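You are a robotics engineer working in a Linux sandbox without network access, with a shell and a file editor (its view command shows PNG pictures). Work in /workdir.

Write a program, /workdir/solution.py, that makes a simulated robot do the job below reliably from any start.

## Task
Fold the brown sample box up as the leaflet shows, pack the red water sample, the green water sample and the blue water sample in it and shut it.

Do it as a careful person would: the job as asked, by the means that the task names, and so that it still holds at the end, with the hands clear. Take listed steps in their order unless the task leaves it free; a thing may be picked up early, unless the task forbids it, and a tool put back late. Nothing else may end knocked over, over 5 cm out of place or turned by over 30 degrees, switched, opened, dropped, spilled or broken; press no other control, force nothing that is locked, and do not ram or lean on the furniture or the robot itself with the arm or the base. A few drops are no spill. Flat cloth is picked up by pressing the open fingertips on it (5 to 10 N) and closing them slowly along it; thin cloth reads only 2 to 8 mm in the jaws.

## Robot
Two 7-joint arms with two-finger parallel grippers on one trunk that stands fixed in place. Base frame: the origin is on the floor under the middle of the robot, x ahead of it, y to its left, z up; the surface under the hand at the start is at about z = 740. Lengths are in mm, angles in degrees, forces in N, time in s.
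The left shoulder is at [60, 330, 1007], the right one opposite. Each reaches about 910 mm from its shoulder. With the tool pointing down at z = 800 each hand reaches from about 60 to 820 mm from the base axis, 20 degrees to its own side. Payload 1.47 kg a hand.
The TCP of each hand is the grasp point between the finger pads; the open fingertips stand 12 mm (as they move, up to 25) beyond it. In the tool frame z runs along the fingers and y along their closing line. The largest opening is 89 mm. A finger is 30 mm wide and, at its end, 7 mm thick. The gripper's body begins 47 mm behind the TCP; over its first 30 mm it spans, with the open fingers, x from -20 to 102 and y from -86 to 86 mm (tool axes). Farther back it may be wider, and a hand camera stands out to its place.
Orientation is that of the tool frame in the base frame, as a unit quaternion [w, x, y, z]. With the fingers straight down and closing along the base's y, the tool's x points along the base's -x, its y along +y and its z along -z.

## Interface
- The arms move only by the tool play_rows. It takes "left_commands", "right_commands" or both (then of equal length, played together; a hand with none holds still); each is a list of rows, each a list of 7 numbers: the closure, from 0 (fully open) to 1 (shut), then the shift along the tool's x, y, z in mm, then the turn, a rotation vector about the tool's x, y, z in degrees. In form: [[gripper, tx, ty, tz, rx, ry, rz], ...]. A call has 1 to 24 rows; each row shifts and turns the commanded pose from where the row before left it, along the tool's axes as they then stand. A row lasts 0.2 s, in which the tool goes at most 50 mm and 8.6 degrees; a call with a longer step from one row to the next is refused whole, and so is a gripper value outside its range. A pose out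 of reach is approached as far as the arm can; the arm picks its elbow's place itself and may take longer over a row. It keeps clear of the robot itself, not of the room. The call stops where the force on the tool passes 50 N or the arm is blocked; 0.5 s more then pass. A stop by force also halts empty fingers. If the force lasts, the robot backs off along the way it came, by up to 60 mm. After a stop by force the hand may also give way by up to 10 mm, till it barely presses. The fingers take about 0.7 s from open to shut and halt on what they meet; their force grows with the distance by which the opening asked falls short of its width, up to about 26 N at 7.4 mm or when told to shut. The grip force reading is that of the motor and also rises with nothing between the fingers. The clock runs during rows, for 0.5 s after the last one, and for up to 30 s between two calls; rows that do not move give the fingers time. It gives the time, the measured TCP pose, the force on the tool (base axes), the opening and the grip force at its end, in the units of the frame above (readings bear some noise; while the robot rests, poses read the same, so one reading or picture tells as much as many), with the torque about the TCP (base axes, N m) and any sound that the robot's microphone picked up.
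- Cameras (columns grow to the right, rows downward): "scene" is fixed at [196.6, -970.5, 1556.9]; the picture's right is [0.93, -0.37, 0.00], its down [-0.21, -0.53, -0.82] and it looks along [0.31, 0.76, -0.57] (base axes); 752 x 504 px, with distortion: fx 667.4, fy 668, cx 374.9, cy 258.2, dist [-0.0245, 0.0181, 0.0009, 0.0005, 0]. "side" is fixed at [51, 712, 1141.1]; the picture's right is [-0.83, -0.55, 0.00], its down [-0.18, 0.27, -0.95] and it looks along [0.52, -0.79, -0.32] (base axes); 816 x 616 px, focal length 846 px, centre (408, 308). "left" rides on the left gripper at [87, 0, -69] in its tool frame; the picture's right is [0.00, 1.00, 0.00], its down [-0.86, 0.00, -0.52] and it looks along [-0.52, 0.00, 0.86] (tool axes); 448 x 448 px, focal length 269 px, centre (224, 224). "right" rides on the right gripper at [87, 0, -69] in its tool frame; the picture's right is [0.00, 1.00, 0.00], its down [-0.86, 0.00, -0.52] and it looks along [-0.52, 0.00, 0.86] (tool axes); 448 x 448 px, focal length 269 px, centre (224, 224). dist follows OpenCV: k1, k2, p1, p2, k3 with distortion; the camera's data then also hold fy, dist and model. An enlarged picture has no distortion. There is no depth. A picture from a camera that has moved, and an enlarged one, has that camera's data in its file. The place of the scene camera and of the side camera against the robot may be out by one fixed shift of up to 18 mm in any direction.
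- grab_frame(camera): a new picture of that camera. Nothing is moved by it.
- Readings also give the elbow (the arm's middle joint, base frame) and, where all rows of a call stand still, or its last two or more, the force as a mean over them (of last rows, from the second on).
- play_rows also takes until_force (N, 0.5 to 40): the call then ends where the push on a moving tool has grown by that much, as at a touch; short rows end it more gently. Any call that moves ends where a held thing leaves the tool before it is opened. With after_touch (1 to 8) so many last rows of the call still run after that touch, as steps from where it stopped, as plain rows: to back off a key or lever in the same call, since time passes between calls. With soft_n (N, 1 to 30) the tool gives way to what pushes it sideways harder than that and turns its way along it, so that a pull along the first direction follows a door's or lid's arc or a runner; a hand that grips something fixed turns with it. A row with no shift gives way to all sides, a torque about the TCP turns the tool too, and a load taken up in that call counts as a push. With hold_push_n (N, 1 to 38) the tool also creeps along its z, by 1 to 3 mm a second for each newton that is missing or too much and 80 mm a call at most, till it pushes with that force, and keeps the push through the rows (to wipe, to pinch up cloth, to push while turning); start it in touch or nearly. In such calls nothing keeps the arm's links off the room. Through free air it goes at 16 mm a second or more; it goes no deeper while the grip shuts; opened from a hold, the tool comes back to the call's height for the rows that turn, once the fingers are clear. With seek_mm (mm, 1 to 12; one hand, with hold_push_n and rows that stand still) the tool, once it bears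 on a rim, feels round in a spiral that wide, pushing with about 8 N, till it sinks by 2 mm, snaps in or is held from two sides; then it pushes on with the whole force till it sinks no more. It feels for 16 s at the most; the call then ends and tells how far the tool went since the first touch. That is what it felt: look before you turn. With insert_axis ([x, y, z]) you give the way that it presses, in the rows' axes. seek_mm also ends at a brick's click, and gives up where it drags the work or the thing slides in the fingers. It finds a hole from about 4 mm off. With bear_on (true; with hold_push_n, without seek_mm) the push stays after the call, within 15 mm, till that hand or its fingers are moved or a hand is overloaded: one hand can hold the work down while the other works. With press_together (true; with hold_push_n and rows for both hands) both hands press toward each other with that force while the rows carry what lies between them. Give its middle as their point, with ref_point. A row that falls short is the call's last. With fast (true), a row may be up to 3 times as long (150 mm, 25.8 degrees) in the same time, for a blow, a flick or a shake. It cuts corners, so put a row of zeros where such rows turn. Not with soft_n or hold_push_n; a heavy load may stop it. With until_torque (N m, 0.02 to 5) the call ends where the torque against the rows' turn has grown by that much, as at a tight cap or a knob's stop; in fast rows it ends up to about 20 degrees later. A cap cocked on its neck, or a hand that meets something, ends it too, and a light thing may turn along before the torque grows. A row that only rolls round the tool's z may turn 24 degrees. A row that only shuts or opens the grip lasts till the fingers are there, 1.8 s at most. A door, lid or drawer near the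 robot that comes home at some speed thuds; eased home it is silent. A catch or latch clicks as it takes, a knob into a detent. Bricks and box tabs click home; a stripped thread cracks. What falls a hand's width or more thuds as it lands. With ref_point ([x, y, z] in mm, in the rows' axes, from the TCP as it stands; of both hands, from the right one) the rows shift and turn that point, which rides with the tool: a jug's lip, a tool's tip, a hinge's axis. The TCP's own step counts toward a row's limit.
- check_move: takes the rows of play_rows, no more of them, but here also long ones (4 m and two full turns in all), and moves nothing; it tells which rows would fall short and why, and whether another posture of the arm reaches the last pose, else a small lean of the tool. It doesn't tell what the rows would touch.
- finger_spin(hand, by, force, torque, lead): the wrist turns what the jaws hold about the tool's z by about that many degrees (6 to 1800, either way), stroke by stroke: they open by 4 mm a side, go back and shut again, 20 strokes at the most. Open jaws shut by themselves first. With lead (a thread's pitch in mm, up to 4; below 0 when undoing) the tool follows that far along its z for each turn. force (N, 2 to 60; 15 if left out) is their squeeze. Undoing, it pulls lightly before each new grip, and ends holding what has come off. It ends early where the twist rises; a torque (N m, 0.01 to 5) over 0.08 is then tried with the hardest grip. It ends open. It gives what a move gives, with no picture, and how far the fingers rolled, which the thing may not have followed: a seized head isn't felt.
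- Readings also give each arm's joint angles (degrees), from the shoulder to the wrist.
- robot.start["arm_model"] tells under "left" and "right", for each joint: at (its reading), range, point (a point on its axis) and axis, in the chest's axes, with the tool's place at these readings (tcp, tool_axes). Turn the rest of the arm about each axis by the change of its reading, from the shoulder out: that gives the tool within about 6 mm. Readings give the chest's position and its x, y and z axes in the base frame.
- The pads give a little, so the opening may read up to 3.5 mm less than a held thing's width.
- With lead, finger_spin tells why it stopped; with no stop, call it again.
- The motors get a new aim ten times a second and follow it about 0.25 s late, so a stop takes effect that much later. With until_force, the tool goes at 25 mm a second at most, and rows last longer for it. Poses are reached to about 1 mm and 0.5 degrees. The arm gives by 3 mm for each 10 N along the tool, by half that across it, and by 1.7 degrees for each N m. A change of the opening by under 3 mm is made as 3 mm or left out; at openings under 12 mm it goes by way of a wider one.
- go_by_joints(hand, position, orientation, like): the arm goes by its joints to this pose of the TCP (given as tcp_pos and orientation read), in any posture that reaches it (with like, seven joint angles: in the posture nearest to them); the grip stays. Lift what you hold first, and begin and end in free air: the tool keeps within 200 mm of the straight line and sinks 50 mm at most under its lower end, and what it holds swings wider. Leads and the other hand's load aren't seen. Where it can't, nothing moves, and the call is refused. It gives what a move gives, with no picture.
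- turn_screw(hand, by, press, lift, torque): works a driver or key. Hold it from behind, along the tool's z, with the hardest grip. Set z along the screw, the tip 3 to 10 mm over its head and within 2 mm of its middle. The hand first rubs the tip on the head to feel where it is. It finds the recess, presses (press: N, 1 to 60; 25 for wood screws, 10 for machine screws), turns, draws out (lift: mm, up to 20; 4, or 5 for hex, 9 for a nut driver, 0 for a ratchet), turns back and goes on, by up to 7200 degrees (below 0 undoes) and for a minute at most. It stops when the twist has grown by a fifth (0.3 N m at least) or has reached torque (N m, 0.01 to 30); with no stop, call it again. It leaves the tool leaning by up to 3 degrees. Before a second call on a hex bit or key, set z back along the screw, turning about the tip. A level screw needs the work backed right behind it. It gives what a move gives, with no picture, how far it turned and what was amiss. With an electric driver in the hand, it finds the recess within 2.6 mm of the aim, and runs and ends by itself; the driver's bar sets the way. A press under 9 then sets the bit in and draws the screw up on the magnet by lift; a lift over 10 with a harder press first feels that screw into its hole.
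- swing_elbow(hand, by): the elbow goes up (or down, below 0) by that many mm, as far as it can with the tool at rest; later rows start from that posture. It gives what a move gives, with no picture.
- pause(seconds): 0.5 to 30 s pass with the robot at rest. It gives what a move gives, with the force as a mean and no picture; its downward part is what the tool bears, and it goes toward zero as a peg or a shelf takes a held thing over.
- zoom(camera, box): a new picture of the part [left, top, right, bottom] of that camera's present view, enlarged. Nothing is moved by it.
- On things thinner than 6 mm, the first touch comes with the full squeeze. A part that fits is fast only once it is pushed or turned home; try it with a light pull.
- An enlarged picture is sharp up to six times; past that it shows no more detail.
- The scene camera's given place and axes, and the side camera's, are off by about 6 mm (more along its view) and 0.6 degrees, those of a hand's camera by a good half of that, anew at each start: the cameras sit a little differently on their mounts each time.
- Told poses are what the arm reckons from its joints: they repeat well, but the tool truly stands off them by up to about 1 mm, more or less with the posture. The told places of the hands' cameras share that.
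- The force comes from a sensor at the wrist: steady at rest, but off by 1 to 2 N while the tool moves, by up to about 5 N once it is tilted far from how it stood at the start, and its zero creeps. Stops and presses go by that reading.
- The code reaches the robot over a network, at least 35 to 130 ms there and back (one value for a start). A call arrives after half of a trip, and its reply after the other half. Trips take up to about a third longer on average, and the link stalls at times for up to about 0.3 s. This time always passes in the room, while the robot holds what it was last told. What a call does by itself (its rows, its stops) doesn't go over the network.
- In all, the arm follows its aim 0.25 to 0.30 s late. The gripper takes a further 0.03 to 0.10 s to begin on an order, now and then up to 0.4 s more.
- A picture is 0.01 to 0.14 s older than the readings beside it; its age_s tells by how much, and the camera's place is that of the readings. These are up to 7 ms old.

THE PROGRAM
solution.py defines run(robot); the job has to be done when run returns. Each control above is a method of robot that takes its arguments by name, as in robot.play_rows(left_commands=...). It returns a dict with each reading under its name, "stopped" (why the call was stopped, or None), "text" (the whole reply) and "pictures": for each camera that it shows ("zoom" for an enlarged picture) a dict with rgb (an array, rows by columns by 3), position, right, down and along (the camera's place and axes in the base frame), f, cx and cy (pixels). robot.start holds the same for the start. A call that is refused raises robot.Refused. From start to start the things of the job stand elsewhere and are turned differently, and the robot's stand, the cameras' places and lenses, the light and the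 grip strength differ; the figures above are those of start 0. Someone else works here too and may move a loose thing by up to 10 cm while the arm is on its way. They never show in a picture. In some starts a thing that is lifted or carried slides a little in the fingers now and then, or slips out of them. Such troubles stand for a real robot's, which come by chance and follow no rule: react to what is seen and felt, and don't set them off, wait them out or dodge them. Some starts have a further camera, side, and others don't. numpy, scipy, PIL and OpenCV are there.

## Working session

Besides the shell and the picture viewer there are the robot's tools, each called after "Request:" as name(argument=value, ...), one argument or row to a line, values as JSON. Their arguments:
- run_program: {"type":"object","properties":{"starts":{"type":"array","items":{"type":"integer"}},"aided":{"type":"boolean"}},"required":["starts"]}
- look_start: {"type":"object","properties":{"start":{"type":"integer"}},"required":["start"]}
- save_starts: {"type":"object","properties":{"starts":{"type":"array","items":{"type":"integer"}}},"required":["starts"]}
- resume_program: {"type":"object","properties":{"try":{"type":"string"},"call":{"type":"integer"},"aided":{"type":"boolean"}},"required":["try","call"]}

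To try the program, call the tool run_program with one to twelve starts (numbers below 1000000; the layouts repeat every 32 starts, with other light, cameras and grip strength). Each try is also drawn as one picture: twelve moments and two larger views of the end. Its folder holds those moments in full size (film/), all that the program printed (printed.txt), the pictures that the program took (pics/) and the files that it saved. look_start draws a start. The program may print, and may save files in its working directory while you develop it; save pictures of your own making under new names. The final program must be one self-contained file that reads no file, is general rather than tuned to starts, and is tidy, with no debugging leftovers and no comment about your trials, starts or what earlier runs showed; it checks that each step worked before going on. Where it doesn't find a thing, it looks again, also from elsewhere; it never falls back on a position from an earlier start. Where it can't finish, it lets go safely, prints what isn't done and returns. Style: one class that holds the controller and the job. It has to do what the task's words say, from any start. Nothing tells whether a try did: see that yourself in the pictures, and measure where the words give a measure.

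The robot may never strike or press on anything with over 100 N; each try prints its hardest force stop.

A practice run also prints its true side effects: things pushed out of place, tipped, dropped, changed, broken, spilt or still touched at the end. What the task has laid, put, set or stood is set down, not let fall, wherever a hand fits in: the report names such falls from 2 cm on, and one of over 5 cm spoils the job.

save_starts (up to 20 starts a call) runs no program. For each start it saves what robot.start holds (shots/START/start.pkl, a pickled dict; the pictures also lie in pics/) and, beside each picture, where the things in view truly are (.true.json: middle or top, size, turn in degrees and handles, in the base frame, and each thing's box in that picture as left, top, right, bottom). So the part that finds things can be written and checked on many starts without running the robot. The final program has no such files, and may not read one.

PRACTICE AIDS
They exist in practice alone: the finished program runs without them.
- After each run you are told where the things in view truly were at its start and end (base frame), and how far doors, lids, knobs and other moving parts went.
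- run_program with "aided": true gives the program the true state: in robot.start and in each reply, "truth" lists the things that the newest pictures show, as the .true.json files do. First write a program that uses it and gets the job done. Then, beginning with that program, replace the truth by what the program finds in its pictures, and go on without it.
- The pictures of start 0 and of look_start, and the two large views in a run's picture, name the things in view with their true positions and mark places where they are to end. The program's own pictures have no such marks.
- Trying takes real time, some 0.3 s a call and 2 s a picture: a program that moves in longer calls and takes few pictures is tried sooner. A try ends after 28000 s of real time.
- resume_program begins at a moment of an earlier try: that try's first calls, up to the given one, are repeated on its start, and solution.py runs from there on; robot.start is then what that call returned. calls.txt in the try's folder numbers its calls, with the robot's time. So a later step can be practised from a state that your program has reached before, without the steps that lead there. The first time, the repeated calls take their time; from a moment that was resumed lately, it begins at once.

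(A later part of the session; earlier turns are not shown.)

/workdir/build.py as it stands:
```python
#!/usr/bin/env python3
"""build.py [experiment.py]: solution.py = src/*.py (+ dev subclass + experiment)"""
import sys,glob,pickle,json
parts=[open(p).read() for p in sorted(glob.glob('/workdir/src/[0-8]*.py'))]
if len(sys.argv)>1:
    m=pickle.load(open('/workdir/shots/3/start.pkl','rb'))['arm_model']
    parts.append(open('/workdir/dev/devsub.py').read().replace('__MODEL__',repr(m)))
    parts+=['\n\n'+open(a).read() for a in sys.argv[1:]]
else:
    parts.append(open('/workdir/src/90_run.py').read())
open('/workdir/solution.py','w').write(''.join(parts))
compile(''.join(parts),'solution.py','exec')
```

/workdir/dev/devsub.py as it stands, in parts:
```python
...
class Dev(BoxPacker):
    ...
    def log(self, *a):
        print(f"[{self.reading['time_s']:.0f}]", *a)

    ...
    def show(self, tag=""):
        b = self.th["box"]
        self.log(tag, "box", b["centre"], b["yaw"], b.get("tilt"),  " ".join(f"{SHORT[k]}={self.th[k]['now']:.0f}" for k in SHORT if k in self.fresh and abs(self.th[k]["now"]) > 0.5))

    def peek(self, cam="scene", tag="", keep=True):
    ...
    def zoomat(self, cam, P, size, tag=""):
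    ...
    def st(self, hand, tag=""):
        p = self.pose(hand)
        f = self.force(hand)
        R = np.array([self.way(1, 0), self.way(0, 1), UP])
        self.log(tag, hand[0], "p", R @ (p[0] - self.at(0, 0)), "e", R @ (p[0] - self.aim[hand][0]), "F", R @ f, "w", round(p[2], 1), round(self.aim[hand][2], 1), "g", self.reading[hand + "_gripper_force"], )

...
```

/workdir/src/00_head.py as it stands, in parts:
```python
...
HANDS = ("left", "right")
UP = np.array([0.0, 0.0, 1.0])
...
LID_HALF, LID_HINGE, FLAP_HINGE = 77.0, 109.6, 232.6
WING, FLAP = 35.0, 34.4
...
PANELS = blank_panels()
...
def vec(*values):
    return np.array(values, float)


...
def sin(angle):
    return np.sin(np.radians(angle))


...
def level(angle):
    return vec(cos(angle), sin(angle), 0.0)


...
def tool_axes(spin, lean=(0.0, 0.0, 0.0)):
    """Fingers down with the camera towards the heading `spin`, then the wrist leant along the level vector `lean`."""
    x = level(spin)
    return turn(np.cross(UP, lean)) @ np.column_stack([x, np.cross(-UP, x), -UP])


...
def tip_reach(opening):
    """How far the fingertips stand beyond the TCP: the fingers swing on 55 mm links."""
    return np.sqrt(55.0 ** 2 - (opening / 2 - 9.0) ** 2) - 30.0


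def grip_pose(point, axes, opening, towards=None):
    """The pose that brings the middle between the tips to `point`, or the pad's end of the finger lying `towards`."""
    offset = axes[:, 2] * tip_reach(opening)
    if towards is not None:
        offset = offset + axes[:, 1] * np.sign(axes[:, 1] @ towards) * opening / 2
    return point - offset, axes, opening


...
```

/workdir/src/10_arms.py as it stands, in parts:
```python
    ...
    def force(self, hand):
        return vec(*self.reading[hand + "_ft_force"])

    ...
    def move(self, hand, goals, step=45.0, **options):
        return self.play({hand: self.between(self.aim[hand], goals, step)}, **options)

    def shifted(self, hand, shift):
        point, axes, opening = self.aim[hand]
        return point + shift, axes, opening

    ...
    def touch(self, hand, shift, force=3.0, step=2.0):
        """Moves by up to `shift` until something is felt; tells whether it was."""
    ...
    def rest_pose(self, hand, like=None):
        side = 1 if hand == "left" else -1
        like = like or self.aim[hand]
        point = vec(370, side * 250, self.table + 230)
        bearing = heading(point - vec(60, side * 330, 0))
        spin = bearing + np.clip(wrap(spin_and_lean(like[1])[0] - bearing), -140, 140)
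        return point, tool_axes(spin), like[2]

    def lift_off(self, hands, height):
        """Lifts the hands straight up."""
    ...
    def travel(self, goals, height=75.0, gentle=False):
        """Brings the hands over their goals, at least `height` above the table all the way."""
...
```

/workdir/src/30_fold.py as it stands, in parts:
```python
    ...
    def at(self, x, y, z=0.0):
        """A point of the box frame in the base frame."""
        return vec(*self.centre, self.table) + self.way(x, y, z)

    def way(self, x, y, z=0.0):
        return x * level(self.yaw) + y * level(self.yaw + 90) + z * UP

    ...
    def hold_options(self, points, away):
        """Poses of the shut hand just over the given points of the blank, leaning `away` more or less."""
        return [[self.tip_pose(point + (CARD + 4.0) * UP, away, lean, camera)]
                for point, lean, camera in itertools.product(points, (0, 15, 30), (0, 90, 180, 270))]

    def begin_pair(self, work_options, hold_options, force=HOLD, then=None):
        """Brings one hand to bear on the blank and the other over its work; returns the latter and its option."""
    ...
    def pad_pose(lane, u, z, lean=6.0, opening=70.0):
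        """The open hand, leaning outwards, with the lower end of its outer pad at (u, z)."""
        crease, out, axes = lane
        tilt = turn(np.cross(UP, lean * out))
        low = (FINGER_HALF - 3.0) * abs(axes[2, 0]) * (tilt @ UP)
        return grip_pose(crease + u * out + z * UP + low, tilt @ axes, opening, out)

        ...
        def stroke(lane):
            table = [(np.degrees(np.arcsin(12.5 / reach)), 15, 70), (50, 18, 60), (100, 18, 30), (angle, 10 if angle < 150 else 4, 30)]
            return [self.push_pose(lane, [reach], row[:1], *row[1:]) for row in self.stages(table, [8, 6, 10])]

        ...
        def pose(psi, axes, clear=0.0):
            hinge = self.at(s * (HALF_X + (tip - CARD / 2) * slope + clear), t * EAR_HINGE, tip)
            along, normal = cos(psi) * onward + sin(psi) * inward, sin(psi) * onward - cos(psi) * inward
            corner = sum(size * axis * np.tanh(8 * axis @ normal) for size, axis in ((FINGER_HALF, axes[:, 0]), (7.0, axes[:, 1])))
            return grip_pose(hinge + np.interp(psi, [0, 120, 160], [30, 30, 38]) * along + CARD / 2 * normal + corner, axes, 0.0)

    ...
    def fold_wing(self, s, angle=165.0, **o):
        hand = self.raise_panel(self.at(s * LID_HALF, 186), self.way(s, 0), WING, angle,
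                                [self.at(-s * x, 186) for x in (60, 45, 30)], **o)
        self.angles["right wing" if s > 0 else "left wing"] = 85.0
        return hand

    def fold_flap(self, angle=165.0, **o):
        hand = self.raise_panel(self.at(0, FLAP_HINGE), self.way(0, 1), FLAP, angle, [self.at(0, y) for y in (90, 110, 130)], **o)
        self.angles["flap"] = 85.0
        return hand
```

Request:
resume_program(
  try="runs/035_start3",
  call=161,
  aided=true,
)

```text
start 3: the program ran to its end; ended at 299 s after 39 calls; force stops 0; side effects: none; picture: runs/036_start3/film.png
truly, at the start (base frame, mm): brown sample box middle [411.0, -29.0, 741.0], turned -90.0 degrees; red water sample middle [525.0, -215.0, 754.0], turned 37.0 degrees; brown sample box inside top [412.0, -29.0, 743.0], turned -90.0 degrees; green water sample middle [722.0, -172.0, 754.0], turned 161.0 degrees; blue water sample middle [650.0, 210.0, 754.0], turned 4.0 degrees; brown sample box right side middle [411.0, -132.0, 741.0], turned to 0.0 degrees (shut 90.0, open 0.0); brown sample box right back ear middle [498.0, -132.0, 741.0], turned to 0.0 degrees (shut 90.0, open 0.0); brown sample box right front ear middle [320.0, -132.0, 741.0], turned to -0.0 degrees (shut 90.0, open 0.0); brown sample box left side middle [411.0, 74.0, 741.0], turned to 0.0 degrees (shut 90.0, open 0.0); brown sample box left front ear middle [320.0, 74.0, 741.0], turned to -0.0 degrees (shut 90.0, open 0.0); brown sample box right lid wing middle [585.0, -122.0, 741.0], turned to 0.0 degrees (shut 90.0, open 0.0); brown sample box left back ear middle [498.0, 74.0, 741.0], turned to 0.0 degrees (shut 90.0, open 0.0); brown sample box front wall middle [322.0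, -29.0, 741.0], turned to -0.0 degrees (shut 90.0, open 0.0); brown sample box back wall middle [499.0, -29.0, 741.0], turned to -0.0 degrees (shut 90.0, open 0.0); brown sample box wall top middle [298.0, -29.0, 741.0], turned to -0.0 degrees (shut 90.0, open 0.0); brown sample box inner wall middle [273.0, -29.0, 741.0], turned to -0.0 degrees (shut 90.0, open 0.0)
truly, at the end (base frame, mm): brown sample box middle [424.0, -20.0, 741.0], turned -87.0 degrees; red water sample middle [525.0, -215.0, 754.0], turned 37.0 degrees; brown sample box inside top [426.0, -20.0, 743.0], turned -87.0 degrees; green water sample middle [722.0, -172.0, 754.0], turned 161.0 degrees; blue water sample middle [650.0, 210.0, 754.0], turned 4.0 degrees; brown sample box wall top middle [361.0, -23.0, 785.0], turned to 88.7 degrees (shut 90.0, open 0.0); brown sample box inner wall middle [364.0, -23.0, 763.0], turned to 90.3 degrees (shut 90.0, open 0.0); brown sample box front wall middle [357.0, -23.0, 763.0], turned to 89.3 degrees (shut 90.0, open 0.0); brown sample box left front ear middle [358.0, 32.0, 763.0], turned to 89.5 degrees (shut 90.0, open 0.0); brown sample box right front ear middle [363.0, -77.0, 763.0], turned to 89.5 degrees (shut 90.0, open 0.0); brown sample box left side middle [420.0, 62.0, 763.0], turned to 89.2 degrees (shut 90.0, open 0.0); brown sample box right side middle [428.0, -101.0, 763.0], turned to 89.2 degrees (shut 90.0, open 0.0); brown sample box left back ear middle [486.0, 41.0, 763.0], turned to 86.2 degrees (shut 90.0, open 0.0); brown sample box right back ear middle [491.0, -74.0, 763.0], turned to 87.6 degrees (shut 90.0, open 0.0); brown sample box back wall middle [512.0, -16.0, 741.0], turned to 0.0 degrees (shut 90.0, open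 0.0); brown sample box lid middle [595.0, -12.0, 742.0], turned to -0.0 degrees (shut 90.0, open 0.0)
truly, parts that move: brown sample box right side turns from 90 (shut) to 0 (open) degrees: 0 at the start, 0 to 89.3 on the way, 89.2 at the end; brown sample box right back ear turns from 90 (shut) to 0 (open) degrees: 0 at the start, 0 to 87.7 on the way, 87.6 at the end; brown sample box right front ear turns from 90 (shut) to 0 (open) degrees: -0 at the start, -0 to 89.5 on the way, 89.5 at the end; brown sample box left side turns from 90 (shut) to 0 (open) degrees: 0 at the start, 0 to 89.3 on the way, 89.2 at the end; brown sample box left front ear turns from 90 (shut) to 0 (open) degrees: -0 at the start, -0 to 89.5 on the way, 89.5 at the end; brown sample box right lid wing turns from 90 (shut) to 0 (open) degrees: 0 at the start, 0 to 158.3 on the way, 81.2 at the end; brown sample box left back ear turns from 90 (shut) to 0 (open) degrees: 0 at the start, 0 to 86.4 on the way, 86.2 at the end; brown sample box front wall turns from 90 (shut) to 0 (open) degrees: -0 at the start, -0 to 89.3 on the way, 89.3 at the end
[254]  box [430.0, -23.0, 742.0] -90.0 0 Ls=89 Rs=89 Lb=86 Rb=88 B=89 C=90 Rw=81
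[261] pressed l p [  0.9 130.2  15.6] e [0.  0.  0.4] F [-0.1 -0.4  1.6] w 87.8 88.0 g 0.3
[263] mid l p [ -0.4 117.   15.7] e [-0.4 -0.5  0.5] F [0.1 0.4 1.5] w 87.8 88.0 g 0.5
[264] end l p [ -0.4 104.   15.7] e [-0.4 -1.   0.5] F [-0.1  0.1  0.6] w 87.8 88.0 g 0.4
[265] wanted [405. -23.] -90.0
[265]  box [423.0, -24.0, 742.0] -90.0 0 Ls=89 Rs=89 Lb=86 Rb=88 B=89 C=90 Rw=81
[269] pressed l p [  1.  131.5  15.5] e [0.  0.  0.5] F [-0.2 -0.7  1.6] w 87.8 88.0 g 0.3
[271] mid l p [-18.  128.2  15.6] e [-1.  -0.7  0.6] F [ 0.5 -0.5  1. ] w 87.8 88.0 g 0.2
[272] end l p [-34.4 124.8  15.6] e [-0.8 -0.8  0.6] F [0.9 0.1 2.4] w 87.8 88.0 g 0.3
[273] wanted [423. -24.] -75.0
[273]  box [420.0, -20.0, 742.0] -87.0 0 Ls=89 Rs=89 Lb=86 Rb=88 B=89 C=90 Rw=81
[278] pressed l p [-0.2  0.8 15.8] e [0.  0.  0.6] F [-0.4 -0.1  1.8] w 87.8 88.0 g 0.5
[280] mid l p [-0.  -0.6 15.4] e [-0.  -0.6  0.2] F [0.2 0.4 2.4] w 87.8 88.0 g 0.5
[281] end l p [-0.1 -0.6 15.4] e [-0.1 -0.6  0.2] F [-0.  -0.7  2.8] w 87.8 88.0 g 1.4
[282] wanted [420. -20.] -102.0
[282]  box [419.0, -20.0, 741.0] -87.0 0 Ls=89 Rs=89 Lf=90 Rf=90 Lb=86 Rb=88 A=89 B=89 C=90
[286] pressed l p [ 0.7 -0.2 14.6] e [ 0.7 -0.2  4.2] F [-2.6 -3.1  9.9] w 88.9 88.0 g 3.8
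[287] mid l p [ 2.   8.7 14.3] e [ 1.4 -1.3  3.9] F [-0.2 -3.5  8.3] w 88.9 88.0 g 3.6
[289] end l p [ 2.2 18.7 13.8] e [ 1.1 -1.3  3.4] F [-0.6 -3.8  8.3] w 88.9 88.0 g 3.5
[290] STOP stopped in row 2 (left hand): the held thing left the tool; the commanded pose is now the measured one
[290] wanted [439. -20.] -87.0
[290]  box [435.0, -22.0, 741.0] -87.0 0 Ls=89 Rs=89 Rf=90 Lb=86 Rb=88 A=89 B=89 C=90 Rw=81
[294] pressed l p [ 0.5  0.5 15.6] e [0.  0.  0.5] F [-0.2 -0.4  1.7] w 87.5 88.0 g 0.1
[296] mid l p [ -6.8 -20.2  15.8] e [-0.7 -0.5  0.6] F [-0.1  0.3  0.6] w 87.5 88.0 g 0.3
[297] end l p [-12.4 -39.2  15.7] e [-0.3  0.2  0.6] F [0.5 1.2 2.8] w 87.8 88.0 g 0.9
[298] wanted [395. -12.] -87.0
[298]  box [424.0, -20.0, 741.0] -87.0 0 Ls=89 Rs=89 Lf=90 Rf=90 Lb=86 Rb=88 A=89 B=89 C=90
```

```bash
cd /workdir && cat > exp/slide.py <<'EOF'
def run(robot):
    d = Dev(robot)
    d.peek("scene", keep=False)
    hand = "left"
    d.travel({"right": d.rest_pose("right")})
    def spot(y, c, yaw, spin, z, w):
        p = vec(*c, d.table) + y * level(yaw + 90) + z * UP
        return grip_pose(p, tool_axes(yaw + spin), w)
    for y, dc, dyaw, F, w, spin in ((130, (-25, 0), 0, 8, 84, 90), (130, (0, 0), 15, 8, 84, 90), (0, (0, 0), -15, 8, 84, 90), (0, (25, 0), 0, 8, 0, 90), (88, (0, 0), 15, 15, 84, 90), (88, (0, 0), -15, 4, 84, 90), (130, (-40, 10), 0, 8, 0, 90)):
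        c0, y0 = d.centre.copy(), d.yaw
        goal = spot(y, c0, y0, spin, 7, w)
        d.travel({hand: goal}, 65)
        d.move(hand, [goal], 20)
        d.touch(hand, -9 * UP, 3)
        d.move(hand, [d.shifted(hand, -UP * 0.38 * (F - d.force(hand)[2]))])
        d.st(hand, "pressed")
        z = d.aim[hand][0][2] - d.table - tip_reach(w)
        track = [spot(y, c0 + k * vec(*dc), y0 + k * dyaw, spin, z, w) for k in np.linspace(0, 1, 9)[1:]]
        d.stroke(hand, track[:4]); d.st(hand, "mid")
        d.stroke(hand, track[4:]); d.st(hand, "end")
        d.log(d.reading[hand + "_wrist_torque"])
        d.stroke(hand, [d.shifted(hand, 10 * UP)])
        d.lift_off([hand], 65)
        d.log("wanted", c0 + dc, y0 + dyaw)
        d.peek(hand, keep=False)
EOF
python3 build.py exp/slide.py
```

```text
(no output)
```

Request:
resume_program(
  try="runs/035_start3",
  call=161,
  aided=true,
)

```text
start 3: the program ran to its end; ended at 325 s after 67 calls; force stops 0; side effects: none; picture: runs/037_start3/film.png
truly, at the start (base frame, mm): brown sample box middle [411.0, -29.0, 741.0], turned -90.0 degrees; red water sample middle [525.0, -215.0, 754.0], turned 37.0 degrees; brown sample box inside top [412.0, -29.0, 743.0], turned -90.0 degrees; green water sample middle [722.0, -172.0, 754.0], turned 161.0 degrees; blue water sample middle [650.0, 210.0, 754.0], turned 4.0 degrees; brown sample box right side middle [411.0, -132.0, 741.0], turned to 0.0 degrees (shut 90.0, open 0.0); brown sample box right back ear middle [498.0, -132.0, 741.0], turned to 0.0 degrees (shut 90.0, open 0.0); brown sample box right front ear middle [320.0, -132.0, 741.0], turned to -0.0 degrees (shut 90.0, open 0.0); brown sample box left side middle [411.0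, 74.0, 741.0], turned to 0.0 degrees (shut 90.0, open 0.0); brown sample box left front ear middle [320.0, 74.0, 741.0], turned to -0.0 degrees (shut 90.0, open 0.0); brown sample box right lid wing middle [585.0, -122.0, 741.0], turned to 0.0 degrees (shut 90.0, open 0.0); brown sample box left back ear middle [498.0, 74.0, 741.0], turned to 0.0 degrees (shut 90.0, open 0.0); brown sample box front wall middle [322.0, -29.0, 741.0], turned to -0.0 degrees (shut 90.0, open 0.0); brown sample box back wall middle [499.0, -29.0, 741.0], turned to -0.0 degrees (shut 90.0, open 0.0); brown sample box wall top middle [298.0, -29.0, 741.0], turned to -0.0 degrees (shut 90.0, open 0.0); brown sample box inner wall middle [273.0, -29.0, 741.0], turned to -0.0 degrees (shut 90.0, open 0.0)
truly, at the end (base frame, mm): brown sample box middle [396.0, -17.0, 742.0], turned -82.0 degrees; red water sample middle [525.0, -215.0, 754.0], turned 37.0 degrees; brown sample box inside top [398.0, -16.0, 743.0], turned -82.0 degrees; green water sample middle [722.0, -172.0, 754.0], turned 161.0 degrees; blue water sample middle [650.0, 210.0, 754.0], turned 4.0 degrees; brown sample box back wall middle [484.0, -5.0, 742.0], turned to -0.0 degrees (shut 90.0, open 0.0); brown sample box left back ear middle [453.0, 49.0, 763.0], turned to 86.3 degrees (shut 90.0, open 0.0); brown sample box lid middle [566.0, 6.0, 741.0], turned to 0.0 degrees (shut 90.0, open 0.0); brown sample box right back ear middle [467.0, -65.0, 763.0], turned to 87.7 degrees (shut 90.0, open 0.0); brown sample box right lid wing middle [579.0, -72.0, 757.0], turned to 81.2 degrees (shut 90.0, open 0.0); brown sample box left lid wing middle [556.0, 99.0, 742.0], turned to 0.7 degrees (shut 90.0, open 0.0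); brown sample box left side middle [385.0, 64.0, 763.0], turned to 89.2 degrees (shut 90.0, open 0.0); brown sample box lid flap middle [644.0, 17.0, 742.0], turned to 0.2 degrees (shut 90.0, open 0.0); brown sample box right side middle [407.0, -98.0, 763.0], turned to 89.2 degrees (shut 90.0, open 0.0); brown sample box wall top middle [333.0, -25.0, 785.0], turned to 88.8 degrees (shut 90.0, open 0.0); brown sample box inner wall middle [337.0, -25.0, 763.0], turned to 90.3 degrees (shut 90.0, open 0.0)
truly, parts that move: brown sample box right side turns from 90 (shut) to 0 (open) degrees: 0 at the start, 0 to 89.2 on the way, 89.2 at the end; brown sample box right back ear turns from 90 (shut) to 0 (open) degrees: 0 at the start, 0 to 91.7 on the way, 87.7 at the end; brown sample box right front ear turns from 90 (shut) to 0 (open) degrees: -0 at the start, -0 to 89.5 on the way, 89.5 at the end; brown sample box left side turns from 90 (shut) to 0 (open) degrees: 0 at the start, 0 to 89.2 on the way, 89.2 at the end; brown sample box left front ear turns from 90 (shut) to 0 (open) degrees: -0 at the start, -0 to 89.5 on the way, 89.5 at the end; brown sample box right lid wing turns from 90 (shut) to 0 (open) degrees: 0 at the start, 0 to 81.3 on the way, 81.2 at the end; brown sample box left back ear turns from 90 (shut) to 0 (open) degrees: 0 at the start, 0 to 94.3 on the way, 86.3 at the end; brown sample box front wall turns from 90 (shut) to 0 (open) degrees: -0 at the start, -0 to 89.3 on the way, 89.3 at the end
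.3 84 g 1.2
[274] end l p [-34.1 125.6  16.9] e [-0.5  0.   2.6] F [ 1.1 -0.2  4.8] w 84.3 84 g 1.4
[274] [-0.09, -0.01, -0.1]
[276] wanted [408. -24.] -75.0
[276]  box [407.0, -19.0, 742.0] -85.0 0 Ls=89 Rs=89 Lb=86 Rb=88 B=89 C=90 Lw=1 Rw=81
[281] pressed l p [ 0.3 -0.2 16.7] e [ 0.4 -0.   2.4] F [-1.5 -1.1  6. ] w 84.3 84.0 g 2.0
[282] mid l p [ 1.2 -0.  16.8] e [ 1.2 -0.   2.5] F [ 0.2 -1.   5.6] w 84.3 84 g 2.1
[284] end l p [ 0.7  0.5 16.7] e [0.7 0.5 2.4] F [-0.1 -0.9  6. ] w 84.3 84 g 2.5
[284] [0.02, -0.04, 0.15]
[286] wanted [407. -19.] -100.0
[286]  box [407.0, -19.0, 741.0] -85.0 0 Ls=89 Rs=89 Lf=90 Rf=90 Lb=86 Rb=88 A=89 B=89 C=90
[290] pressed l p [-0.3 -0.1 27.2] e [ 0.1 -0.   2.8] F [-2.3 -1.7  6.9] w 0.0 0.0 g 21.8
[292] mid l p [ 2.5 11.3 27.1] e [ 1.4 -1.1  2.7] F [-0.3 -3.1  7.3] w 0.0 0 g 22.3
[293] end l p [ 3.6 24.5 27.2] e [ 1.5 -0.4  2.8] F [-0.4 -3.3  8.2] w 0.0 0 g 22.1
[293] [0.04, 0.05, -0.02]
[295] wanted [432. -19.] -85.0
[295]  box [426.0, -21.0, 742.0] -85.0 0 Ls=89 Rs=89 Lf=90 Rf=90 Lb=86 Rb=88 A=89 B=89 C=90
[300] pressed l p [ 1.6 88.2 16.4] e [ 0.2 -0.3  4.3] F [-1.7 -2.   8.5] w 85.0 84.0 g 3.1
[301] mid l p [-8.6 87.3 16.2] e [2.9 0.  4.1] F [ 2.6 -0.3  6.9] w 85.0 84 g 3.6
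[303] STOP stopped in row 4 (left hand): the held thing left the tool; the commanded pose is now the measured one
[304] end l p [-20.6  86.1  16. ] e [2.2 1.1 3.9] F [ 0.5 -0.8  8.4] w 85.0 84.0 g 3.2
[304] [-0.05, -0.02, -0.11]
[305] STOP stopped in row 1 (left hand): the held thing left the tool; the commanded pose is now the measured one
[307] wanted [426. -21.] -70.0
[307]  box [424.0, -17.0, 742.0] -79.0 0 Ls=89 Rs=89 Lb=87 Rb=88 A=89 B=89 C=90 Lw=1 Rw=81
[311] pressed l p [ 0.1 87.9 17. ] e [ 0.1 -0.   1.1] F [-0.5 -0.5  2.5] w 84.0 84.0 g 1.1
[312] mid l p [10.7 88.  17.1] e [-0.8  0.7  1.2] F [-1.7 -0.2  3.6] w 84.3 84 g 1.3
[314] end l p [22.7 85.2 17. ] e [-0.1  0.2  1.1] F [-1.4 -0.2  3.7] w 84.3 84 g 1.5
[314] [0.02, 0.04, 0.0]
[316] wanted [424. -17.] -94.0
[316]  box [422.0, -20.0, 742.0] -83.0 0 Ls=89 Rs=89 Lb=86 Rb=88 A=89 B=89 C=90 Lw=1 Rw=81
[321] pressed l p [  0.  130.8  27.1] e [0.2 0.2 2.9] F [-1.5 -1.3  5.3] w 0.0 0.0 g 21.6
[322] mid l p [ -6.8 111.9  27.2] e [0.6 1.1 3. ] F [1.5 2.  6.1] w 0.0 0 g 21.6
[323] end l p [-14.5  92.9  27. ] e [0.3 1.3 2.8] F [0.4 2.5 6. ] w 0.0 0 g 22.0
[323] [-0.01, -0.02, 0.01]
[325] wanted [382. -10.] -83.0
[325]  box [396.0, -17.0, 742.0] -82.0 0 Ls=89 Rs=89 Lb=86 Rb=88 B=89 C=90 Lw=1 Rw=81
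```

```bash
cd /workdir && cat runs/037_start3/printed.txt | cut -c1-130
```

```text
[254]  box [430.0, -23.0, 742.0] -90.0 0 Ls=89 Rs=89 Lb=86 Rb=88 B=89 C=90 Rw=81
[262] pressed l p [  0.9 130.2  17. ] e [-0.2 -0.1  2.7] F [-0.5 -1.4  4.5] w 84.0 84.0 g 1.5
[264] mid l p [ -0.2 118.7  16.9] e [-0.2  1.2  2.6] F [-0.6  1.2  5.5] w 84.3 84 g 1.3
[265] end l p [ -0.2 105.9  16.9] e [-0.2  0.9  2.6] F [0.1 1.8 5.2] w 84.3 84 g 2.3
[265] [0.0, -0.07, -0.02]
[267] wanted [405. -23.] -90.0
[267]  box [408.0, -24.0, 742.0] -90.0 0 Ls=89 Rs=89 Lb=86 Rb=88 B=89 C=90 Lw=1 Rw=81
[271] pressed l p [  0.1 129.6  16.9] e [0.2 0.  2.6] F [-0.4 -1.1  3.3] w 84.3 84.0 g 1.6
[273] mid l p [-17.1 128.7  16.9] e [-0.1 -0.2  2.6] F [ 1.1 -0.8  4. ] w 84.3 84 g 1.2
[274] end l p [-34.1 125.6  16.9] e [-0.5  0.   2.6] F [ 1.1 -0.2  4.8] w 84.3 84 g 1.4
[274] [-0.09, -0.01, -0.1]
[276] wanted [408. -24.] -75.0
[276]  box [407.0, -19.0, 742.0] -85.0 0 Ls=89 Rs=89 Lb=86 Rb=88 B=89 C=90 Lw=1 Rw=81
[281] pressed l p [ 0.3 -0.2 16.7] e [ 0.4 -0.   2.4] F [-1.5 -1.1  6. ] w 84.3 84.0 g 2.0
[282] mid l p [ 1.2 -0.  16.8] e [ 1.2 -0.   2.5] F [ 0.2 -1.   5.6] w 84.3 84 g 2.1
[284] end l p [ 0.7  0.5 16.7] e [0.7 0.5 2.4] F [-0.1 -0.9  6. ] w 84.3 84 g 2.5
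[284] [0.02, -0.04, 0.15]
[286] wanted [407. -19.] -100.0
[286]  box [407.0, -19.0, 741.0] -85.0 0 Ls=89 Rs=89 Lf=90 Rf=90 Lb=86 Rb=88 A=89 B=89 C=90
[290] pressed l p [-0.3 -0.1 27.2] e [ 0.1 -0.   2.8] F [-2.3 -1.7  6.9] w 0.0 0.0 g 21.8
[292] mid l p [ 2.5 11.3 27.1] e [ 1.4 -1.1  2.7] F [-0.3 -3.1  7.3] w 0.0 0 g 22.3
[293] end l p [ 3.6 24.5 27.2] e [ 1.5 -0.4  2.8] F [-0.4 -3.3  8.2] w 0.0 0 g 22.1
[293] [0.04, 0.05, -0.02]
[295] wanted [432. -19.] -85.0
[295]  box [426.0, -21.0, 742.0] -85.0 0 Ls=89 Rs=89 Lf=90 Rf=90 Lb=86 Rb=88 A=89 B=89 C=90
[300] pressed l p [ 1.6 88.2 16.4] e [ 0.2 -0.3  4.3] F [-1.7 -2.   8.5] w 85.0 84.0 g 3.1
[301] mid l p [-8.6 87.3 16.2] e [2.9 0.  4.1] F [ 2.6 -0.3  6.9] w 85.0 84 g 3.6
[303] STOP stopped in row 4 (left hand): the held thing left the tool; the commanded pose is now the measured one
[304] end l p [-20.6  86.1  16. ] e [2.2 1.1 3.9] F [ 0.5 -0.8  8.4] w 85.0 84.0 g 3.2
[304] [-0.05, -0.02, -0.11]
[305] STOP stopped in row 1 (left hand): the held thing left the tool; the commanded pose is now the measured one
[307] wanted [426. -21.] -70.0
[307]  box [424.0, -17.0, 742.0] -79.0 0 Ls=89 Rs=89 Lb=87 Rb=88 A=89 B=89 C=90 Lw=1 Rw=81
[311] pressed l p [ 0.1 87.9 17. ] e [ 0.1 -0.   1.1] F [-0.5 -0.5  2.5] w 84.0 84.0 g 1.1
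[312] mid l p [10.7 88.  17.1] e [-0.8  0.7  1.2] F [-1.7 -0.2  3.6] w 84.3 84 g 1.3
[314] end l p [22.7 85.2 17. ] e [-0.1  0.2  1.1] F [-1.4 -0.2  3.7] w 84.3 84 g 1.5
[314] [0.02, 0.04, 0.0]
[316] wanted [424. -17.] -94.0
[316]  box [422.0, -20.0, 742.0] -83.0 0 Ls=89 Rs=89 Lb=86 Rb=88 A=89 B=89 C=90 Lw=1 Rw=81
[321] pressed l p [  0.  130.8  27.1] e [0.2 0.2 2.9] F [-1.5 -1.3  5.3] w 0.0 0.0 g 21.6
[322] mid l p [ -6.8 111.9  27.2] e [0.6 1.1 3. ] F [1.5 2.  6.1] w 0.0 0 g 21.6
[323] end l p [-14.5  92.9  27. ] e [0.3 1.3 2.8] F [0.4 2.5 6. ] w 0.0 0 g 22.0
[323] [-0.01, -0.02, 0.01]
[325] wanted [382. -10.] -83.0
[325]  box [396.0, -17.0, 742.0] -82.0 0 Ls=89 Rs=89 Lb=86 Rb=88 B=89 C=90 Lw=1 Rw=81
```

```bash
cd /workdir && tail -2 runs/037_start3/calls.txt
cat > exp/e1.py <<'EOF'
def run(robot):
    d = Dev(robot)
    d.angles.update({k: 90 for k in PANELS if "side" in k or "ear" in k or k in ("front wall", "wall top", "inner wall", "right wing")})
    d.show()
    d.peek(d.fold_wing(-1, asides=(0,), dwell=10), "free", keep=False)
    d.peek(d.fold_flap(asides=(0,), dwell=15), "free", keep=False)
    d.travel({h: d.rest_pose(h) for h in HANDS})
    d.zoomat("scene", d.at(0, 80, 20), 450)
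EOF
python3 build.py exp/e1.py
```

```text
227 325.3 s play_rows
228 325.3 s grab_frame
```

Request:
resume_program(
  try="runs/037_start3",
  call=228,
  aided=true,
)

```text
start 3: the program crashed; ended at 381 s after 31 calls; force stops 0; side effects: none; picture: runs/038_start3/film.png
truly, at the start (base frame, mm): brown sample box middle [411.0, -29.0, 741.0], turned -90.0 degrees; red water sample middle [525.0, -215.0, 754.0], turned 37.0 degrees; brown sample box inside top [412.0, -29.0, 743.0], turned -90.0 degrees; green water sample middle [722.0, -172.0, 754.0], turned 161.0 degrees; blue water sample middle [650.0, 210.0, 754.0], turned 4.0 degrees; brown sample box right side middle [411.0, -132.0, 741.0], turned to 0.0 degrees (shut 90.0, open 0.0); brown sample box right back ear middle [498.0, -132.0, 741.0], turned to 0.0 degrees (shut 90.0, open 0.0); brown sample box right front ear middle [320.0, -132.0, 741.0], turned to -0.0 degrees (shut 90.0, open 0.0); brown sample box left side middle [411.0, 74.0, 741.0], turned to 0.0 degrees (shut 90.0, open 0.0); brown sample box left front ear middle [320.0, 74.0, 741.0], turned to -0.0 degrees (shut 90.0, open 0.0); brown sample box right lid wing middle [585.0, -122.0, 741.0], turned to 0.0 degrees (shut 90.0, open 0.0); brown sample box left back ear middle [498.0, 74.0, 741.0], turned to 0.0 degrees (shut 90.0, open 0.0); brown sample box front wall middle [322.0, -29.0, 741.0], turned to -0.0 degrees (shut 90.0, open 0.0); brown sample box back wall middle [499.0, -29.0, 741.0], turned to -0.0 degrees (shut 90.0, open 0.0); brown sample box wall top middle [298.0, -29.0, 741.0], turned to -0.0 degrees (shut 90.0, open 0.0); brown sample box inner wall middle [273.0, -29.0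, 741.0], turned to -0.0 degrees (shut 90.0, open 0.0)
truly, at the end (base frame, mm): brown sample box middle [400.0, -15.0, 742.0], turned -83.0 degrees; red water sample middle [525.0, -215.0, 754.0], turned 37.0 degrees; brown sample box inside top [402.0, -15.0, 743.0], turned -83.0 degrees; green water sample middle [722.0, -172.0, 754.0], turned 161.0 degrees; blue water sample middle [650.0, 210.0, 754.0], turned 4.0 degrees; brown sample box right lid wing middle [583.0, -72.0, 757.0], turned to 81.1 degrees (shut 90.0, open 0.0); brown sample box left lid wing middle [563.0, 82.0, 757.0], turned to 95.6 degrees (shut 90.0, open 0.0); brown sample box lid middle [570.0, 7.0, 742.0], turned to 0.1 degrees (shut 90.0, open 0.0); brown sample box lid flap middle [648.0, 17.0, 742.0], turned to 0.3 degrees (shut 90.0, open 0.0); brown sample box right back ear middle [471.0, -64.0, 763.0], turned to 87.6 degrees (shut 90.0, open 0.0); brown sample box back wall middle [488.0, -4.0, 742.0], turned to -0.1 degrees (shut 90.0, open 0.0); brown sample box left back ear middle [457.0, 50.0, 763.0], turned to 86.3 degrees (shut 90.0, open 0.0); brown sample box right side middle [411.0, -97.0, 763.0], turned to 89.1 degrees (shut 90.0, open 0.0); brown sample box left side middle [389.0, 66.0, 763.0], turned to 89.1 degrees (shut 90.0, open 0.0); brown sample box wall top middle [337.0, -24.0, 785.0], turned to 88.6 degrees (shut 90.0, open 0.0); brown sample box right front ear middle [344.0, -78.0, 763.0], turned to 89.5 degrees (shut 90.0, open 0.0)
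truly, parts that move: brown sample box right side turns from 90 (shut) to 0 (open) degrees: 0 at the start, 0 to 89.2 on the way, 89.1 at the end; brown sample box right back ear turns from 90 (shut) to 0 (open) degrees: 0 at the start, 0 to 91.7 on the way, 87.6 at the end; brown sample box right front ear turns from 90 (shut) to 0 (open) degrees: -0 at the start, -0 to 89.5 on the way, 89.5 at the end; brown sample box left side turns from 90 (shut) to 0 (open) degrees: 0 at the start, 0 to 89.2 on the way, 89.1 at the end; brown sample box left front ear turns from 90 (shut) to 0 (open) degrees: -0 at the start, -0 to -0 on the way, -0 at the end; brown sample box right lid wing turns from 90 (shut) to 0 (open) degrees: 0 at the start, 0 to 81.3 on the way, 81.1 at the end; brown sample box left back ear turns from 90 (shut) to 0 (open) degrees: 0 at the start, 0 to 94.3 on the way, 86.3 at the end; brown sample box front wall turns from 90 (shut) to 0 (open) degrees: -0 at the start, -0 to 89.3 on the way, 89.3 at the end
[325]  box [396.0, -17.0, 742.0] -82.0 0 Ls=89 Rs=89 Lb=86 Rb=88 B=89 C=90 Lw=1 Rw=81
[325] pair 23 left 1 right 20
[331] drift [ 3.1  0.7 -0. ]
[337] bite l p [-77.5 186.4  22.1] e [-2.9  0.4 -0.5] F [-5.  -1.7  3. ] w 71.0 70.0 g 3.3
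[338] bite l p [-77.  186.5  21.8] e [-5.1  0.5 -0.8] F [-8.1 -1.5  2.9] w 72.1 70.0 g 4.8
[341] row99 l p [-62.7 186.6  45.6] e [ 0.4  0.6 -0.2] F [0.  0.  0.4] w 70.0 70.0 g 0.0
[341] floor 0.5761818489229199 crease -2.1463385506771644 caught False
[346] bite l p [-77.9 186.4  22.2] e [-3.3  0.4  0.1] F [-3.5 -1.1  1. ] w 70.7 70.0 g 2.1
[347] bite l p [-77.1 186.6  21.7] e [-6.5  0.6 -0.4] F [-8.2 -2.7  3.4] w 72.1 70.0 g 5.0
[349] row99 l p [-62.7 185.9  45.6] e [-0.5 -0.1  0.2] F [-0.1 -0.3  0.3] w 70.0 70.0 g 0.1
[349] floor 0.0761818489229199 crease -2.0612290538990266 caught False
[354] bite l p [-77.3 186.9  22.2] e [-2.7  0.9  0. ] F [-4.9 -1.5  1.8] w 71.0 70.0 g 2.4
[355] bite l p [-76.8 186.8  22. ] e [-5.3  0.8 -0.2] F [-7.8 -2.6  3.8] w 72.1 70.0 g 5.4
[358] row99 l p [-69.  187.5  43.2] e [-6.1  1.5 -2.4] F [-8.5 -0.5  0.9] w 72.1 70.0 g 4.8
[358] floor 0.17618184892294264 crease -2.301034597935356 caught True
[362] rest box [401.0, -15.0, 742.0] -82.0 0 Ls=89 Rs=89 Rf=90 Lb=86 Rb=88 C=90 Lw=13 Rw=81
[366] row99 l p [-39.3 187.8  36.9] e [-0.2  1.8  2.4] F [-1.9 -1.1  4. ] w 30.1 30.0 g 1.6
[380] free box [400.0, -15.0, 742.0] -83.0 0 Ls=89 Rs=89 Rf=90 Lb=86 Rb=88 B=89 Lw=96 Rw=81
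Traceback (most recent call last):
  File "solution.py", line 799, in run
    d.peek(d.fold_flap(asides=(0,), dwell=15), "free", keep=False)
           ~~~~~~~~~~~^^^^^^^^^^^^^^^^^^^^^^^
  File "solution.py", line 695, in fold_flap
    hand = self.raise_panel(self.at(0, FLAP_HINGE), self.way(0, 1), FLAP, angle, [self.at(0, y) for y in (90, 110, 130)], **o)
  File "solution.py", line 581, in raise_panel
    hand, index = self.begin_pair(options, self.hold_options(hold_points, -out))
                  ~~~~~~~~~~~~~~~^^^^^^^^^^^^^^^^^^^^^^^^^^^^^^^^^^^^^^^^^^^^^^^
  File "solution.py", line 490, in begin_pair
    raise Trouble("the hands cannot both reach this part of the box")
<run_path>.Trouble: the hands cannot both reach this part of the box
```

```bash
cd /workdir && cat > exp/catch2.py <<'EOF'
def run(robot):
    d = Dev(robot)
    d.angles.update({k: 90 for k in PANELS if "side" in k or "ear" in k or k in ("front wall", "wall top", "inner wall", "right wing")})
    s = -1
    crease, out, reach = d.at(s * LID_HALF, 186), d.way(s, 0), WING
    lanes = d.lanes(crease, out, [0.0])
    options = [[d.pad_pose(l, reach + 7, 5), d.pad_pose(l, reach + 7, 5, 25)] for l in lanes]
    hand, index = d.begin_pair(options, d.hold_options([d.at(-s * x, 186) for x in (60, 45)], -out))
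    d.peek(hand, "held", keep=False)
    crease = d.at(s * LID_HALF, 186)
    # lean, dz, F, opening, step, inward slant
    conds = [(6, -.4, 8, 70, 3, 0), (6, -.4, 8, 70, 1, 0), (3, -.4, 8, 70, 3, 0), (6, -.4, 13, 70, 3, 0), (10, -.4, 8, 70, 3, 0), (6, -1.6, 8, 70, 3, 0), (6, -.4, 8, 70, 3, 3), (6, -.4, 8, 45, 3, 0)]
    for k in list(range(len(conds))) * 3:
        lean, dz, F, w, step, slant = conds[k]
        lane = d.lanes(crease, out, [0.0])[index]
        P = lambda u, z: d.pad_pose(lane, u, z, lean, w)
        d.move(hand, [P(reach + 5, 12), P(reach + 5, 3.5 + 7 * sin(lean))])
        d.touch(hand, -7 * UP, 2.0)
        floor = d.pose(hand)[0][2] - P(0, 0)[0][2]
        free = d.force(hand)
        u = reach - 0.75 * F
        d.move(hand, [P(u, floor + dz)], 3.0)
        f = (d.force(hand) - free) @ out
        if f < F - 1.5:
            u -= 0.8 * (F - f)
            d.move(hand, [P(u, floor + dz)], 3.0)
        f1 = d.force(hand) - free
        at = d.pose(hand)[0] - P(0, 0)[0]
        d.move(hand, [P(u - slant, floor + 6)], step * 1.2)
        f2 = d.force(hand) - free
        print("RES", k, conds[k], "floor %.1f edge %.1f z %.1f F %.1f %.1f -> %.1f %.1f" % (floor, at @ out - reach, at[2] - floor, f1 @ out, f1[2], f2 @ out, f2[2]), "OK" if f2 @ out > 3 else "FAIL")
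        d.move(hand, [P(reach + 6, floor + 9)], 8.0)
EOF
python3 build.py exp/catch2.py
```

```text
(no output)
```

Request:
resume_program(
  try="runs/037_start3",
  call=228,
  aided=true,
)

```text
start 3: the program ran to its end; ended at 498 s after 150 calls; force stops 0; side effects: sample box lid is still touched; picture: runs/039_start3/film.png
truly, at the start (base frame, mm): brown sample box middle [411.0, -29.0, 741.0], turned -90.0 degrees; red water sample middle [525.0, -215.0, 754.0], turned 37.0 degrees; brown sample box inside top [412.0, -29.0, 743.0], turned -90.0 degrees; green water sample middle [722.0, -172.0, 754.0], turned 161.0 degrees; blue water sample middle [650.0, 210.0, 754.0], turned 4.0 degrees; brown sample box right side middle [411.0, -132.0, 741.0], turned to 0.0 degrees (shut 90.0, open 0.0); brown sample box right back ear middle [498.0, -132.0, 741.0], turned to 0.0 degrees (shut 90.0, open 0.0); brown sample box right front ear middle [320.0, -132.0, 741.0], turned to -0.0 degrees (shut 90.0, open 0.0); brown sample box left side middle [411.0, 74.0, 741.0], turned to 0.0 degrees (shut 90.0, open 0.0); brown sample box left front ear middle [320.0, 74.0, 741.0], turned to -0.0 degrees (shut 90.0, open 0.0); brown sample box right lid wing middle [585.0, -122.0, 741.0], turned to 0.0 degrees (shut 90.0, open 0.0); brown sample box left back ear middle [498.0, 74.0, 741.0], turned to 0.0 degrees (shut 90.0, open 0.0); brown sample box front wall middle [322.0, -29.0, 741.0], turned to -0.0 degrees (shut 90.0, open 0.0); brown sample box back wall middle [499.0, -29.0, 741.0], turned to -0.0 degrees (shut 90.0, open 0.0); brown sample box wall top middle [298.0, -29.0, 741.0], turned to -0.0 degrees (shut 90.0, open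 0.0); brown sample box inner wall middle [273.0, -29.0, 741.0], turned to -0.0 degrees (shut 90.0, open 0.0)
truly, at the end (base frame, mm): brown sample box middle [403.0, -15.0, 742.0], turned -82.0 degrees; red water sample middle [525.0, -215.0, 754.0], turned 37.0 degrees; brown sample box inside top [405.0, -15.0, 743.0], turned -82.0 degrees; green water sample middle [722.0, -172.0, 754.0], turned 161.0 degrees; blue water sample middle [650.0, 210.0, 754.0], turned 4.0 degrees; brown sample box left lid wing middle [563.0, 100.0, 742.0], turned to 0.6 degrees (shut 90.0, open 0.0); brown sample box right lid wing middle [586.0, -71.0, 757.0], turned to 81.0 degrees (shut 90.0, open 0.0); brown sample box lid middle [573.0, 7.0, 741.0], turned to 0.1 degrees (shut 90.0, open 0.0); brown sample box lid flap middle [651.0, 17.0, 741.0], turned to 0.3 degrees (shut 90.0, open 0.0); brown sample box back wall middle [490.0, -4.0, 741.0], turned to -0.1 degrees (shut 90.0, open 0.0); brown sample box right back ear middle [474.0, -64.0, 763.0], turned to 87.5 degrees (shut 90.0, open 0.0); brown sample box left back ear middle [460.0, 50.0, 763.0], turned to 86.2 degrees (shut 90.0, open 0.0); brown sample box left side middle [392.0, 66.0, 763.0], turned to 89.0 degrees (shut 90.0, open 0.0); brown sample box right side middle [414.0, -96.0, 763.0], turned to 89.0 degrees (shut 90.0, open 0.0); brown sample box right front ear middle [347.0, -78.0, 763.0], turned to 89.5 degrees (shut 90.0, open 0.0); brown sample box inner wall middle [344.0, -23.0, 764.0], turned to 90.7 degrees (shut 90.0, open 0.0)
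truly, parts that move: brown sample box right side turns from 90 (shut) to 0 (open) degrees: 0 at the start, 0 to 89.2 on the way, 89 at the end; brown sample box right back ear turns from 90 (shut) to 0 (open) degrees: 0 at the start, 0 to 87.7 on the way, 87.5 at the end; brown sample box right front ear turns from 90 (shut) to 0 (open) degrees: -0 at the start, -0 to 89.5 on the way, 89.5 at the end; brown sample box left side turns from 90 (shut) to 0 (open) degrees: 0 at the start, 0 to 89.2 on the way, 89 at the end; brown sample box left front ear turns from 90 (shut) to 0 (open) degrees: -0 at the start, -0 to -0 on the way, -0 at the end; brown sample box right lid wing turns from 90 (shut) to 0 (open) degrees: 0 at the start, 0 to 81.2 on the way, 81 at the end; brown sample box left back ear turns from 90 (shut) to 0 (open) degrees: 0 at the start, 0 to 86.3 on the way, 86.2 at the end; brown sample box front wall turns from 90 (shut) to 0 (open) degrees: -0 at the start, -0 to -0 on the way, -0 at the end
[325] pair 29 left 1 right 20
[332] drift [ 1.9 -0.4 -0. ]
[334] held box [399.0, -16.0, 742.0] -82.0 0 Ls=89 Rs=89 Rf=90 Lb=86 Rb=88 C=90 Lw=1 Rw=81
RES 0 (6, -0.4, 8, 70, 3, 0) floor 0.7 edge -2.7 z -0.7 F 8.3 1.3 -> 7.5 -2.8 OK
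RES 1 (6, -0.4, 8, 70, 1, 0) floor 0.5 edge -2.2 z -0.7 F 7.2 1.4 -> 6.0 -3.0 OK
[354] STOP stopped in row 2 (left hand): the held thing left the tool; the commanded pose is now the measured one
RES 2 (3, -0.4, 8, 70, 3, 0) floor 0.8 edge -2.4 z -1.6 F 7.5 3.3 -> 1.5 -0.6 FAIL
RES 3 (6, -0.4, 13, 70, 3, 0) floor 0.8 edge -3.6 z -1.5 F 12.1 4.6 -> 10.1 -1.1 OK
RES 4 (10, -0.4, 8, 70, 3, 0) floor 1.2 edge -2.8 z -0.9 F 7.1 3.5 -> 6.5 -1.4 OK
RES 5 (6, -1.6, 8, 70, 3, 0) floor 1.2 edge -3.0 z -1.7 F 8.2 4.8 -> 6.6 -1.5 OK
RES 6 (6, -0.4, 8, 70, 3, 3) floor 0.7 edge -2.8 z -0.6 F 7.4 2.0 -> 9.4 -1.2 OK
RES 7 (6, -0.4, 8, 45, 3, 0) floor 0.8 edge -3.1 z -0.5 F 8.7 4.5 -> 7.9 -1.2 OK
RES 0 (6, -0.4, 8, 70, 3, 0) floor 0.8 edge -2.9 z -1.0 F 7.6 1.9 -> 6.7 -1.5 OK
RES 1 (6, -0.4, 8, 70, 1, 0) floor 0.8 edge -2.8 z -0.6 F 7.8 2.9 -> 6.4 -1.6 OK
RES 2 (3, -0.4, 8, 70, 3, 0) floor 0.3 edge -2.7 z -0.7 F 8.0 2.0 -> 6.8 -1.3 OK
RES 3 (6, -0.4, 13, 70, 3, 0) floor 0.9 edge -3.8 z -1.5 F 12.3 4.5 -> 10.7 -1.1 OK
RES 4 (10, -0.4, 8, 70, 3, 0) floor 1.1 edge -3.3 z -0.5 F 6.9 2.2 -> 6.2 -1.7 OK
RES 5 (6, -1.6, 8, 70, 3, 0) floor 1.0 edge -3.3 z -1.2 F 7.9 4.0 -> 7.2 -1.6 OK
RES 6 (6, -0.4, 8, 70, 3, 3) floor 0.9 edge -3.0 z -1.1 F 7.0 1.2 -> 9.7 -1.6 OK
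RES 7 (6, -0.4, 8, 45, 3, 0) floor 0.8 edge -3.1 z -0.6 F 7.5 2.5 -> 5.2 -1.5 OK
RES 0 (6, -0.4, 8, 70, 3, 0) floor 0.8 edge -3.0 z -0.8 F 7.8 4.9 -> 7.3 -1.1 OK
RES 1 (6, -0.4, 8, 70, 1, 0) floor 1.0 edge -2.9 z -1.1 F 8.3 2.7 -> 7.3 -1.6 OK
RES 2 (3, -0.4, 8, 70, 3, 0) floor 0.3 edge -3.0 z -0.7 F 7.6 2.4 -> 6.0 -1.7 OK
RES 3 (6, -0.4, 13, 70, 3, 0) floor 0.8 edge -4.1 z -1.4 F 12.8 5.5 -> 11.5 -0.4 OK
RES 4 (10, -0.4, 8, 70, 3, 0) floor 1.1 edge -3.5 z -0.9 F 8.2 2.4 -> 7.2 -1.6 OK
RES 5 (6, -1.6, 8, 70, 3, 0) floor 0.9 edge -3.1 z -1.2 F 7.3 4.7 -> 6.7 -1.3 OK
RES 6 (6, -0.4, 8, 70, 3, 3) floor 0.7 edge -3.1 z -0.9 F 7.4 3.5 -> 9.9 -0.5 OK
RES 7 (6, -0.4, 8, 45, 3, 0) floor 0.6 edge -3.3 z -0.3 F 8.1 3.4 -> 6.9 -1.2 OK
```

```bash
cd /workdir && grep RES runs/039_start3/printed.txt | sort -s -k2,2
```

```text
RES 0 (6, -0.4, 8, 70, 3, 0) floor 0.7 edge -2.7 z -0.7 F 8.3 1.3 -> 7.5 -2.8 OK
RES 0 (6, -0.4, 8, 70, 3, 0) floor 0.8 edge -2.9 z -1.0 F 7.6 1.9 -> 6.7 -1.5 OK
RES 0 (6, -0.4, 8, 70, 3, 0) floor 0.8 edge -3.0 z -0.8 F 7.8 4.9 -> 7.3 -1.1 OK
RES 1 (6, -0.4, 8, 70, 1, 0) floor 0.5 edge -2.2 z -0.7 F 7.2 1.4 -> 6.0 -3.0 OK
RES 1 (6, -0.4, 8, 70, 1, 0) floor 0.8 edge -2.8 z -0.6 F 7.8 2.9 -> 6.4 -1.6 OK
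RES 1 (6, -0.4, 8, 70, 1, 0) floor 1.0 edge -2.9 z -1.1 F 8.3 2.7 -> 7.3 -1.6 OK
RES 2 (3, -0.4, 8, 70, 3, 0) floor 0.8 edge -2.4 z -1.6 F 7.5 3.3 -> 1.5 -0.6 FAIL
RES 2 (3, -0.4, 8, 70, 3, 0) floor 0.3 edge -2.7 z -0.7 F 8.0 2.0 -> 6.8 -1.3 OK
RES 2 (3, -0.4, 8, 70, 3, 0) floor 0.3 edge -3.0 z -0.7 F 7.6 2.4 -> 6.0 -1.7 OK
RES 3 (6, -0.4, 13, 70, 3, 0) floor 0.8 edge -3.6 z -1.5 F 12.1 4.6 -> 10.1 -1.1 OK
RES 3 (6, -0.4, 13, 70, 3, 0) floor 0.9 edge -3.8 z -1.5 F 12.3 4.5 -> 10.7 -1.1 OK
RES 3 (6, -0.4, 13, 70, 3, 0) floor 0.8 edge -4.1 z -1.4 F 12.8 5.5 -> 11.5 -0.4 OK
RES 4 (10, -0.4, 8, 70, 3, 0) floor 1.2 edge -2.8 z -0.9 F 7.1 3.5 -> 6.5 -1.4 OK
RES 4 (10, -0.4, 8, 70, 3, 0) floor 1.1 edge -3.3 z -0.5 F 6.9 2.2 -> 6.2 -1.7 OK
RES 4 (10, -0.4, 8, 70, 3, 0) floor 1.1 edge -3.5 z -0.9 F 8.2 2.4 -> 7.2 -1.6 OK
RES 5 (6, -1.6, 8, 70, 3, 0) floor 1.2 edge -3.0 z -1.7 F 8.2 4.8 -> 6.6 -1.5 OK
RES 5 (6, -1.6, 8, 70, 3, 0) floor 1.0 edge -3.3 z -1.2 F 7.9 4.0 -> 7.2 -1.6 OK
RES 5 (6, -1.6, 8, 70, 3, 0) floor 0.9 edge -3.1 z -1.2 F 7.3 4.7 -> 6.7 -1.3 OK
RES 6 (6, -0.4, 8, 70, 3, 3) floor 0.7 edge -2.8 z -0.6 F 7.4 2.0 -> 9.4 -1.2 OK
RES 6 (6, -0.4, 8, 70, 3, 3) floor 0.9 edge -3.0 z -1.1 F 7.0 1.2 -> 9.7 -1.6 OK
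RES 6 (6, -0.4, 8, 70, 3, 3) floor 0.7 edge -3.1 z -0.9 F 7.4 3.5 -> 9.9 -0.5 OK
RES 7 (6, -0.4, 8, 45, 3, 0) floor 0.8 edge -3.1 z -0.5 F 8.7 4.5 -> 7.9 -1.2 OK
RES 7 (6, -0.4, 8, 45, 3, 0) floor 0.8 edge -3.1 z -0.6 F 7.5 2.5 -> 5.2 -1.5 OK
RES 7 (6, -0.4, 8, 45, 3, 0) floor 0.6 edge -3.3 z -0.3 F 8.1 3.4 -> 6.9 -1.2 OK
```

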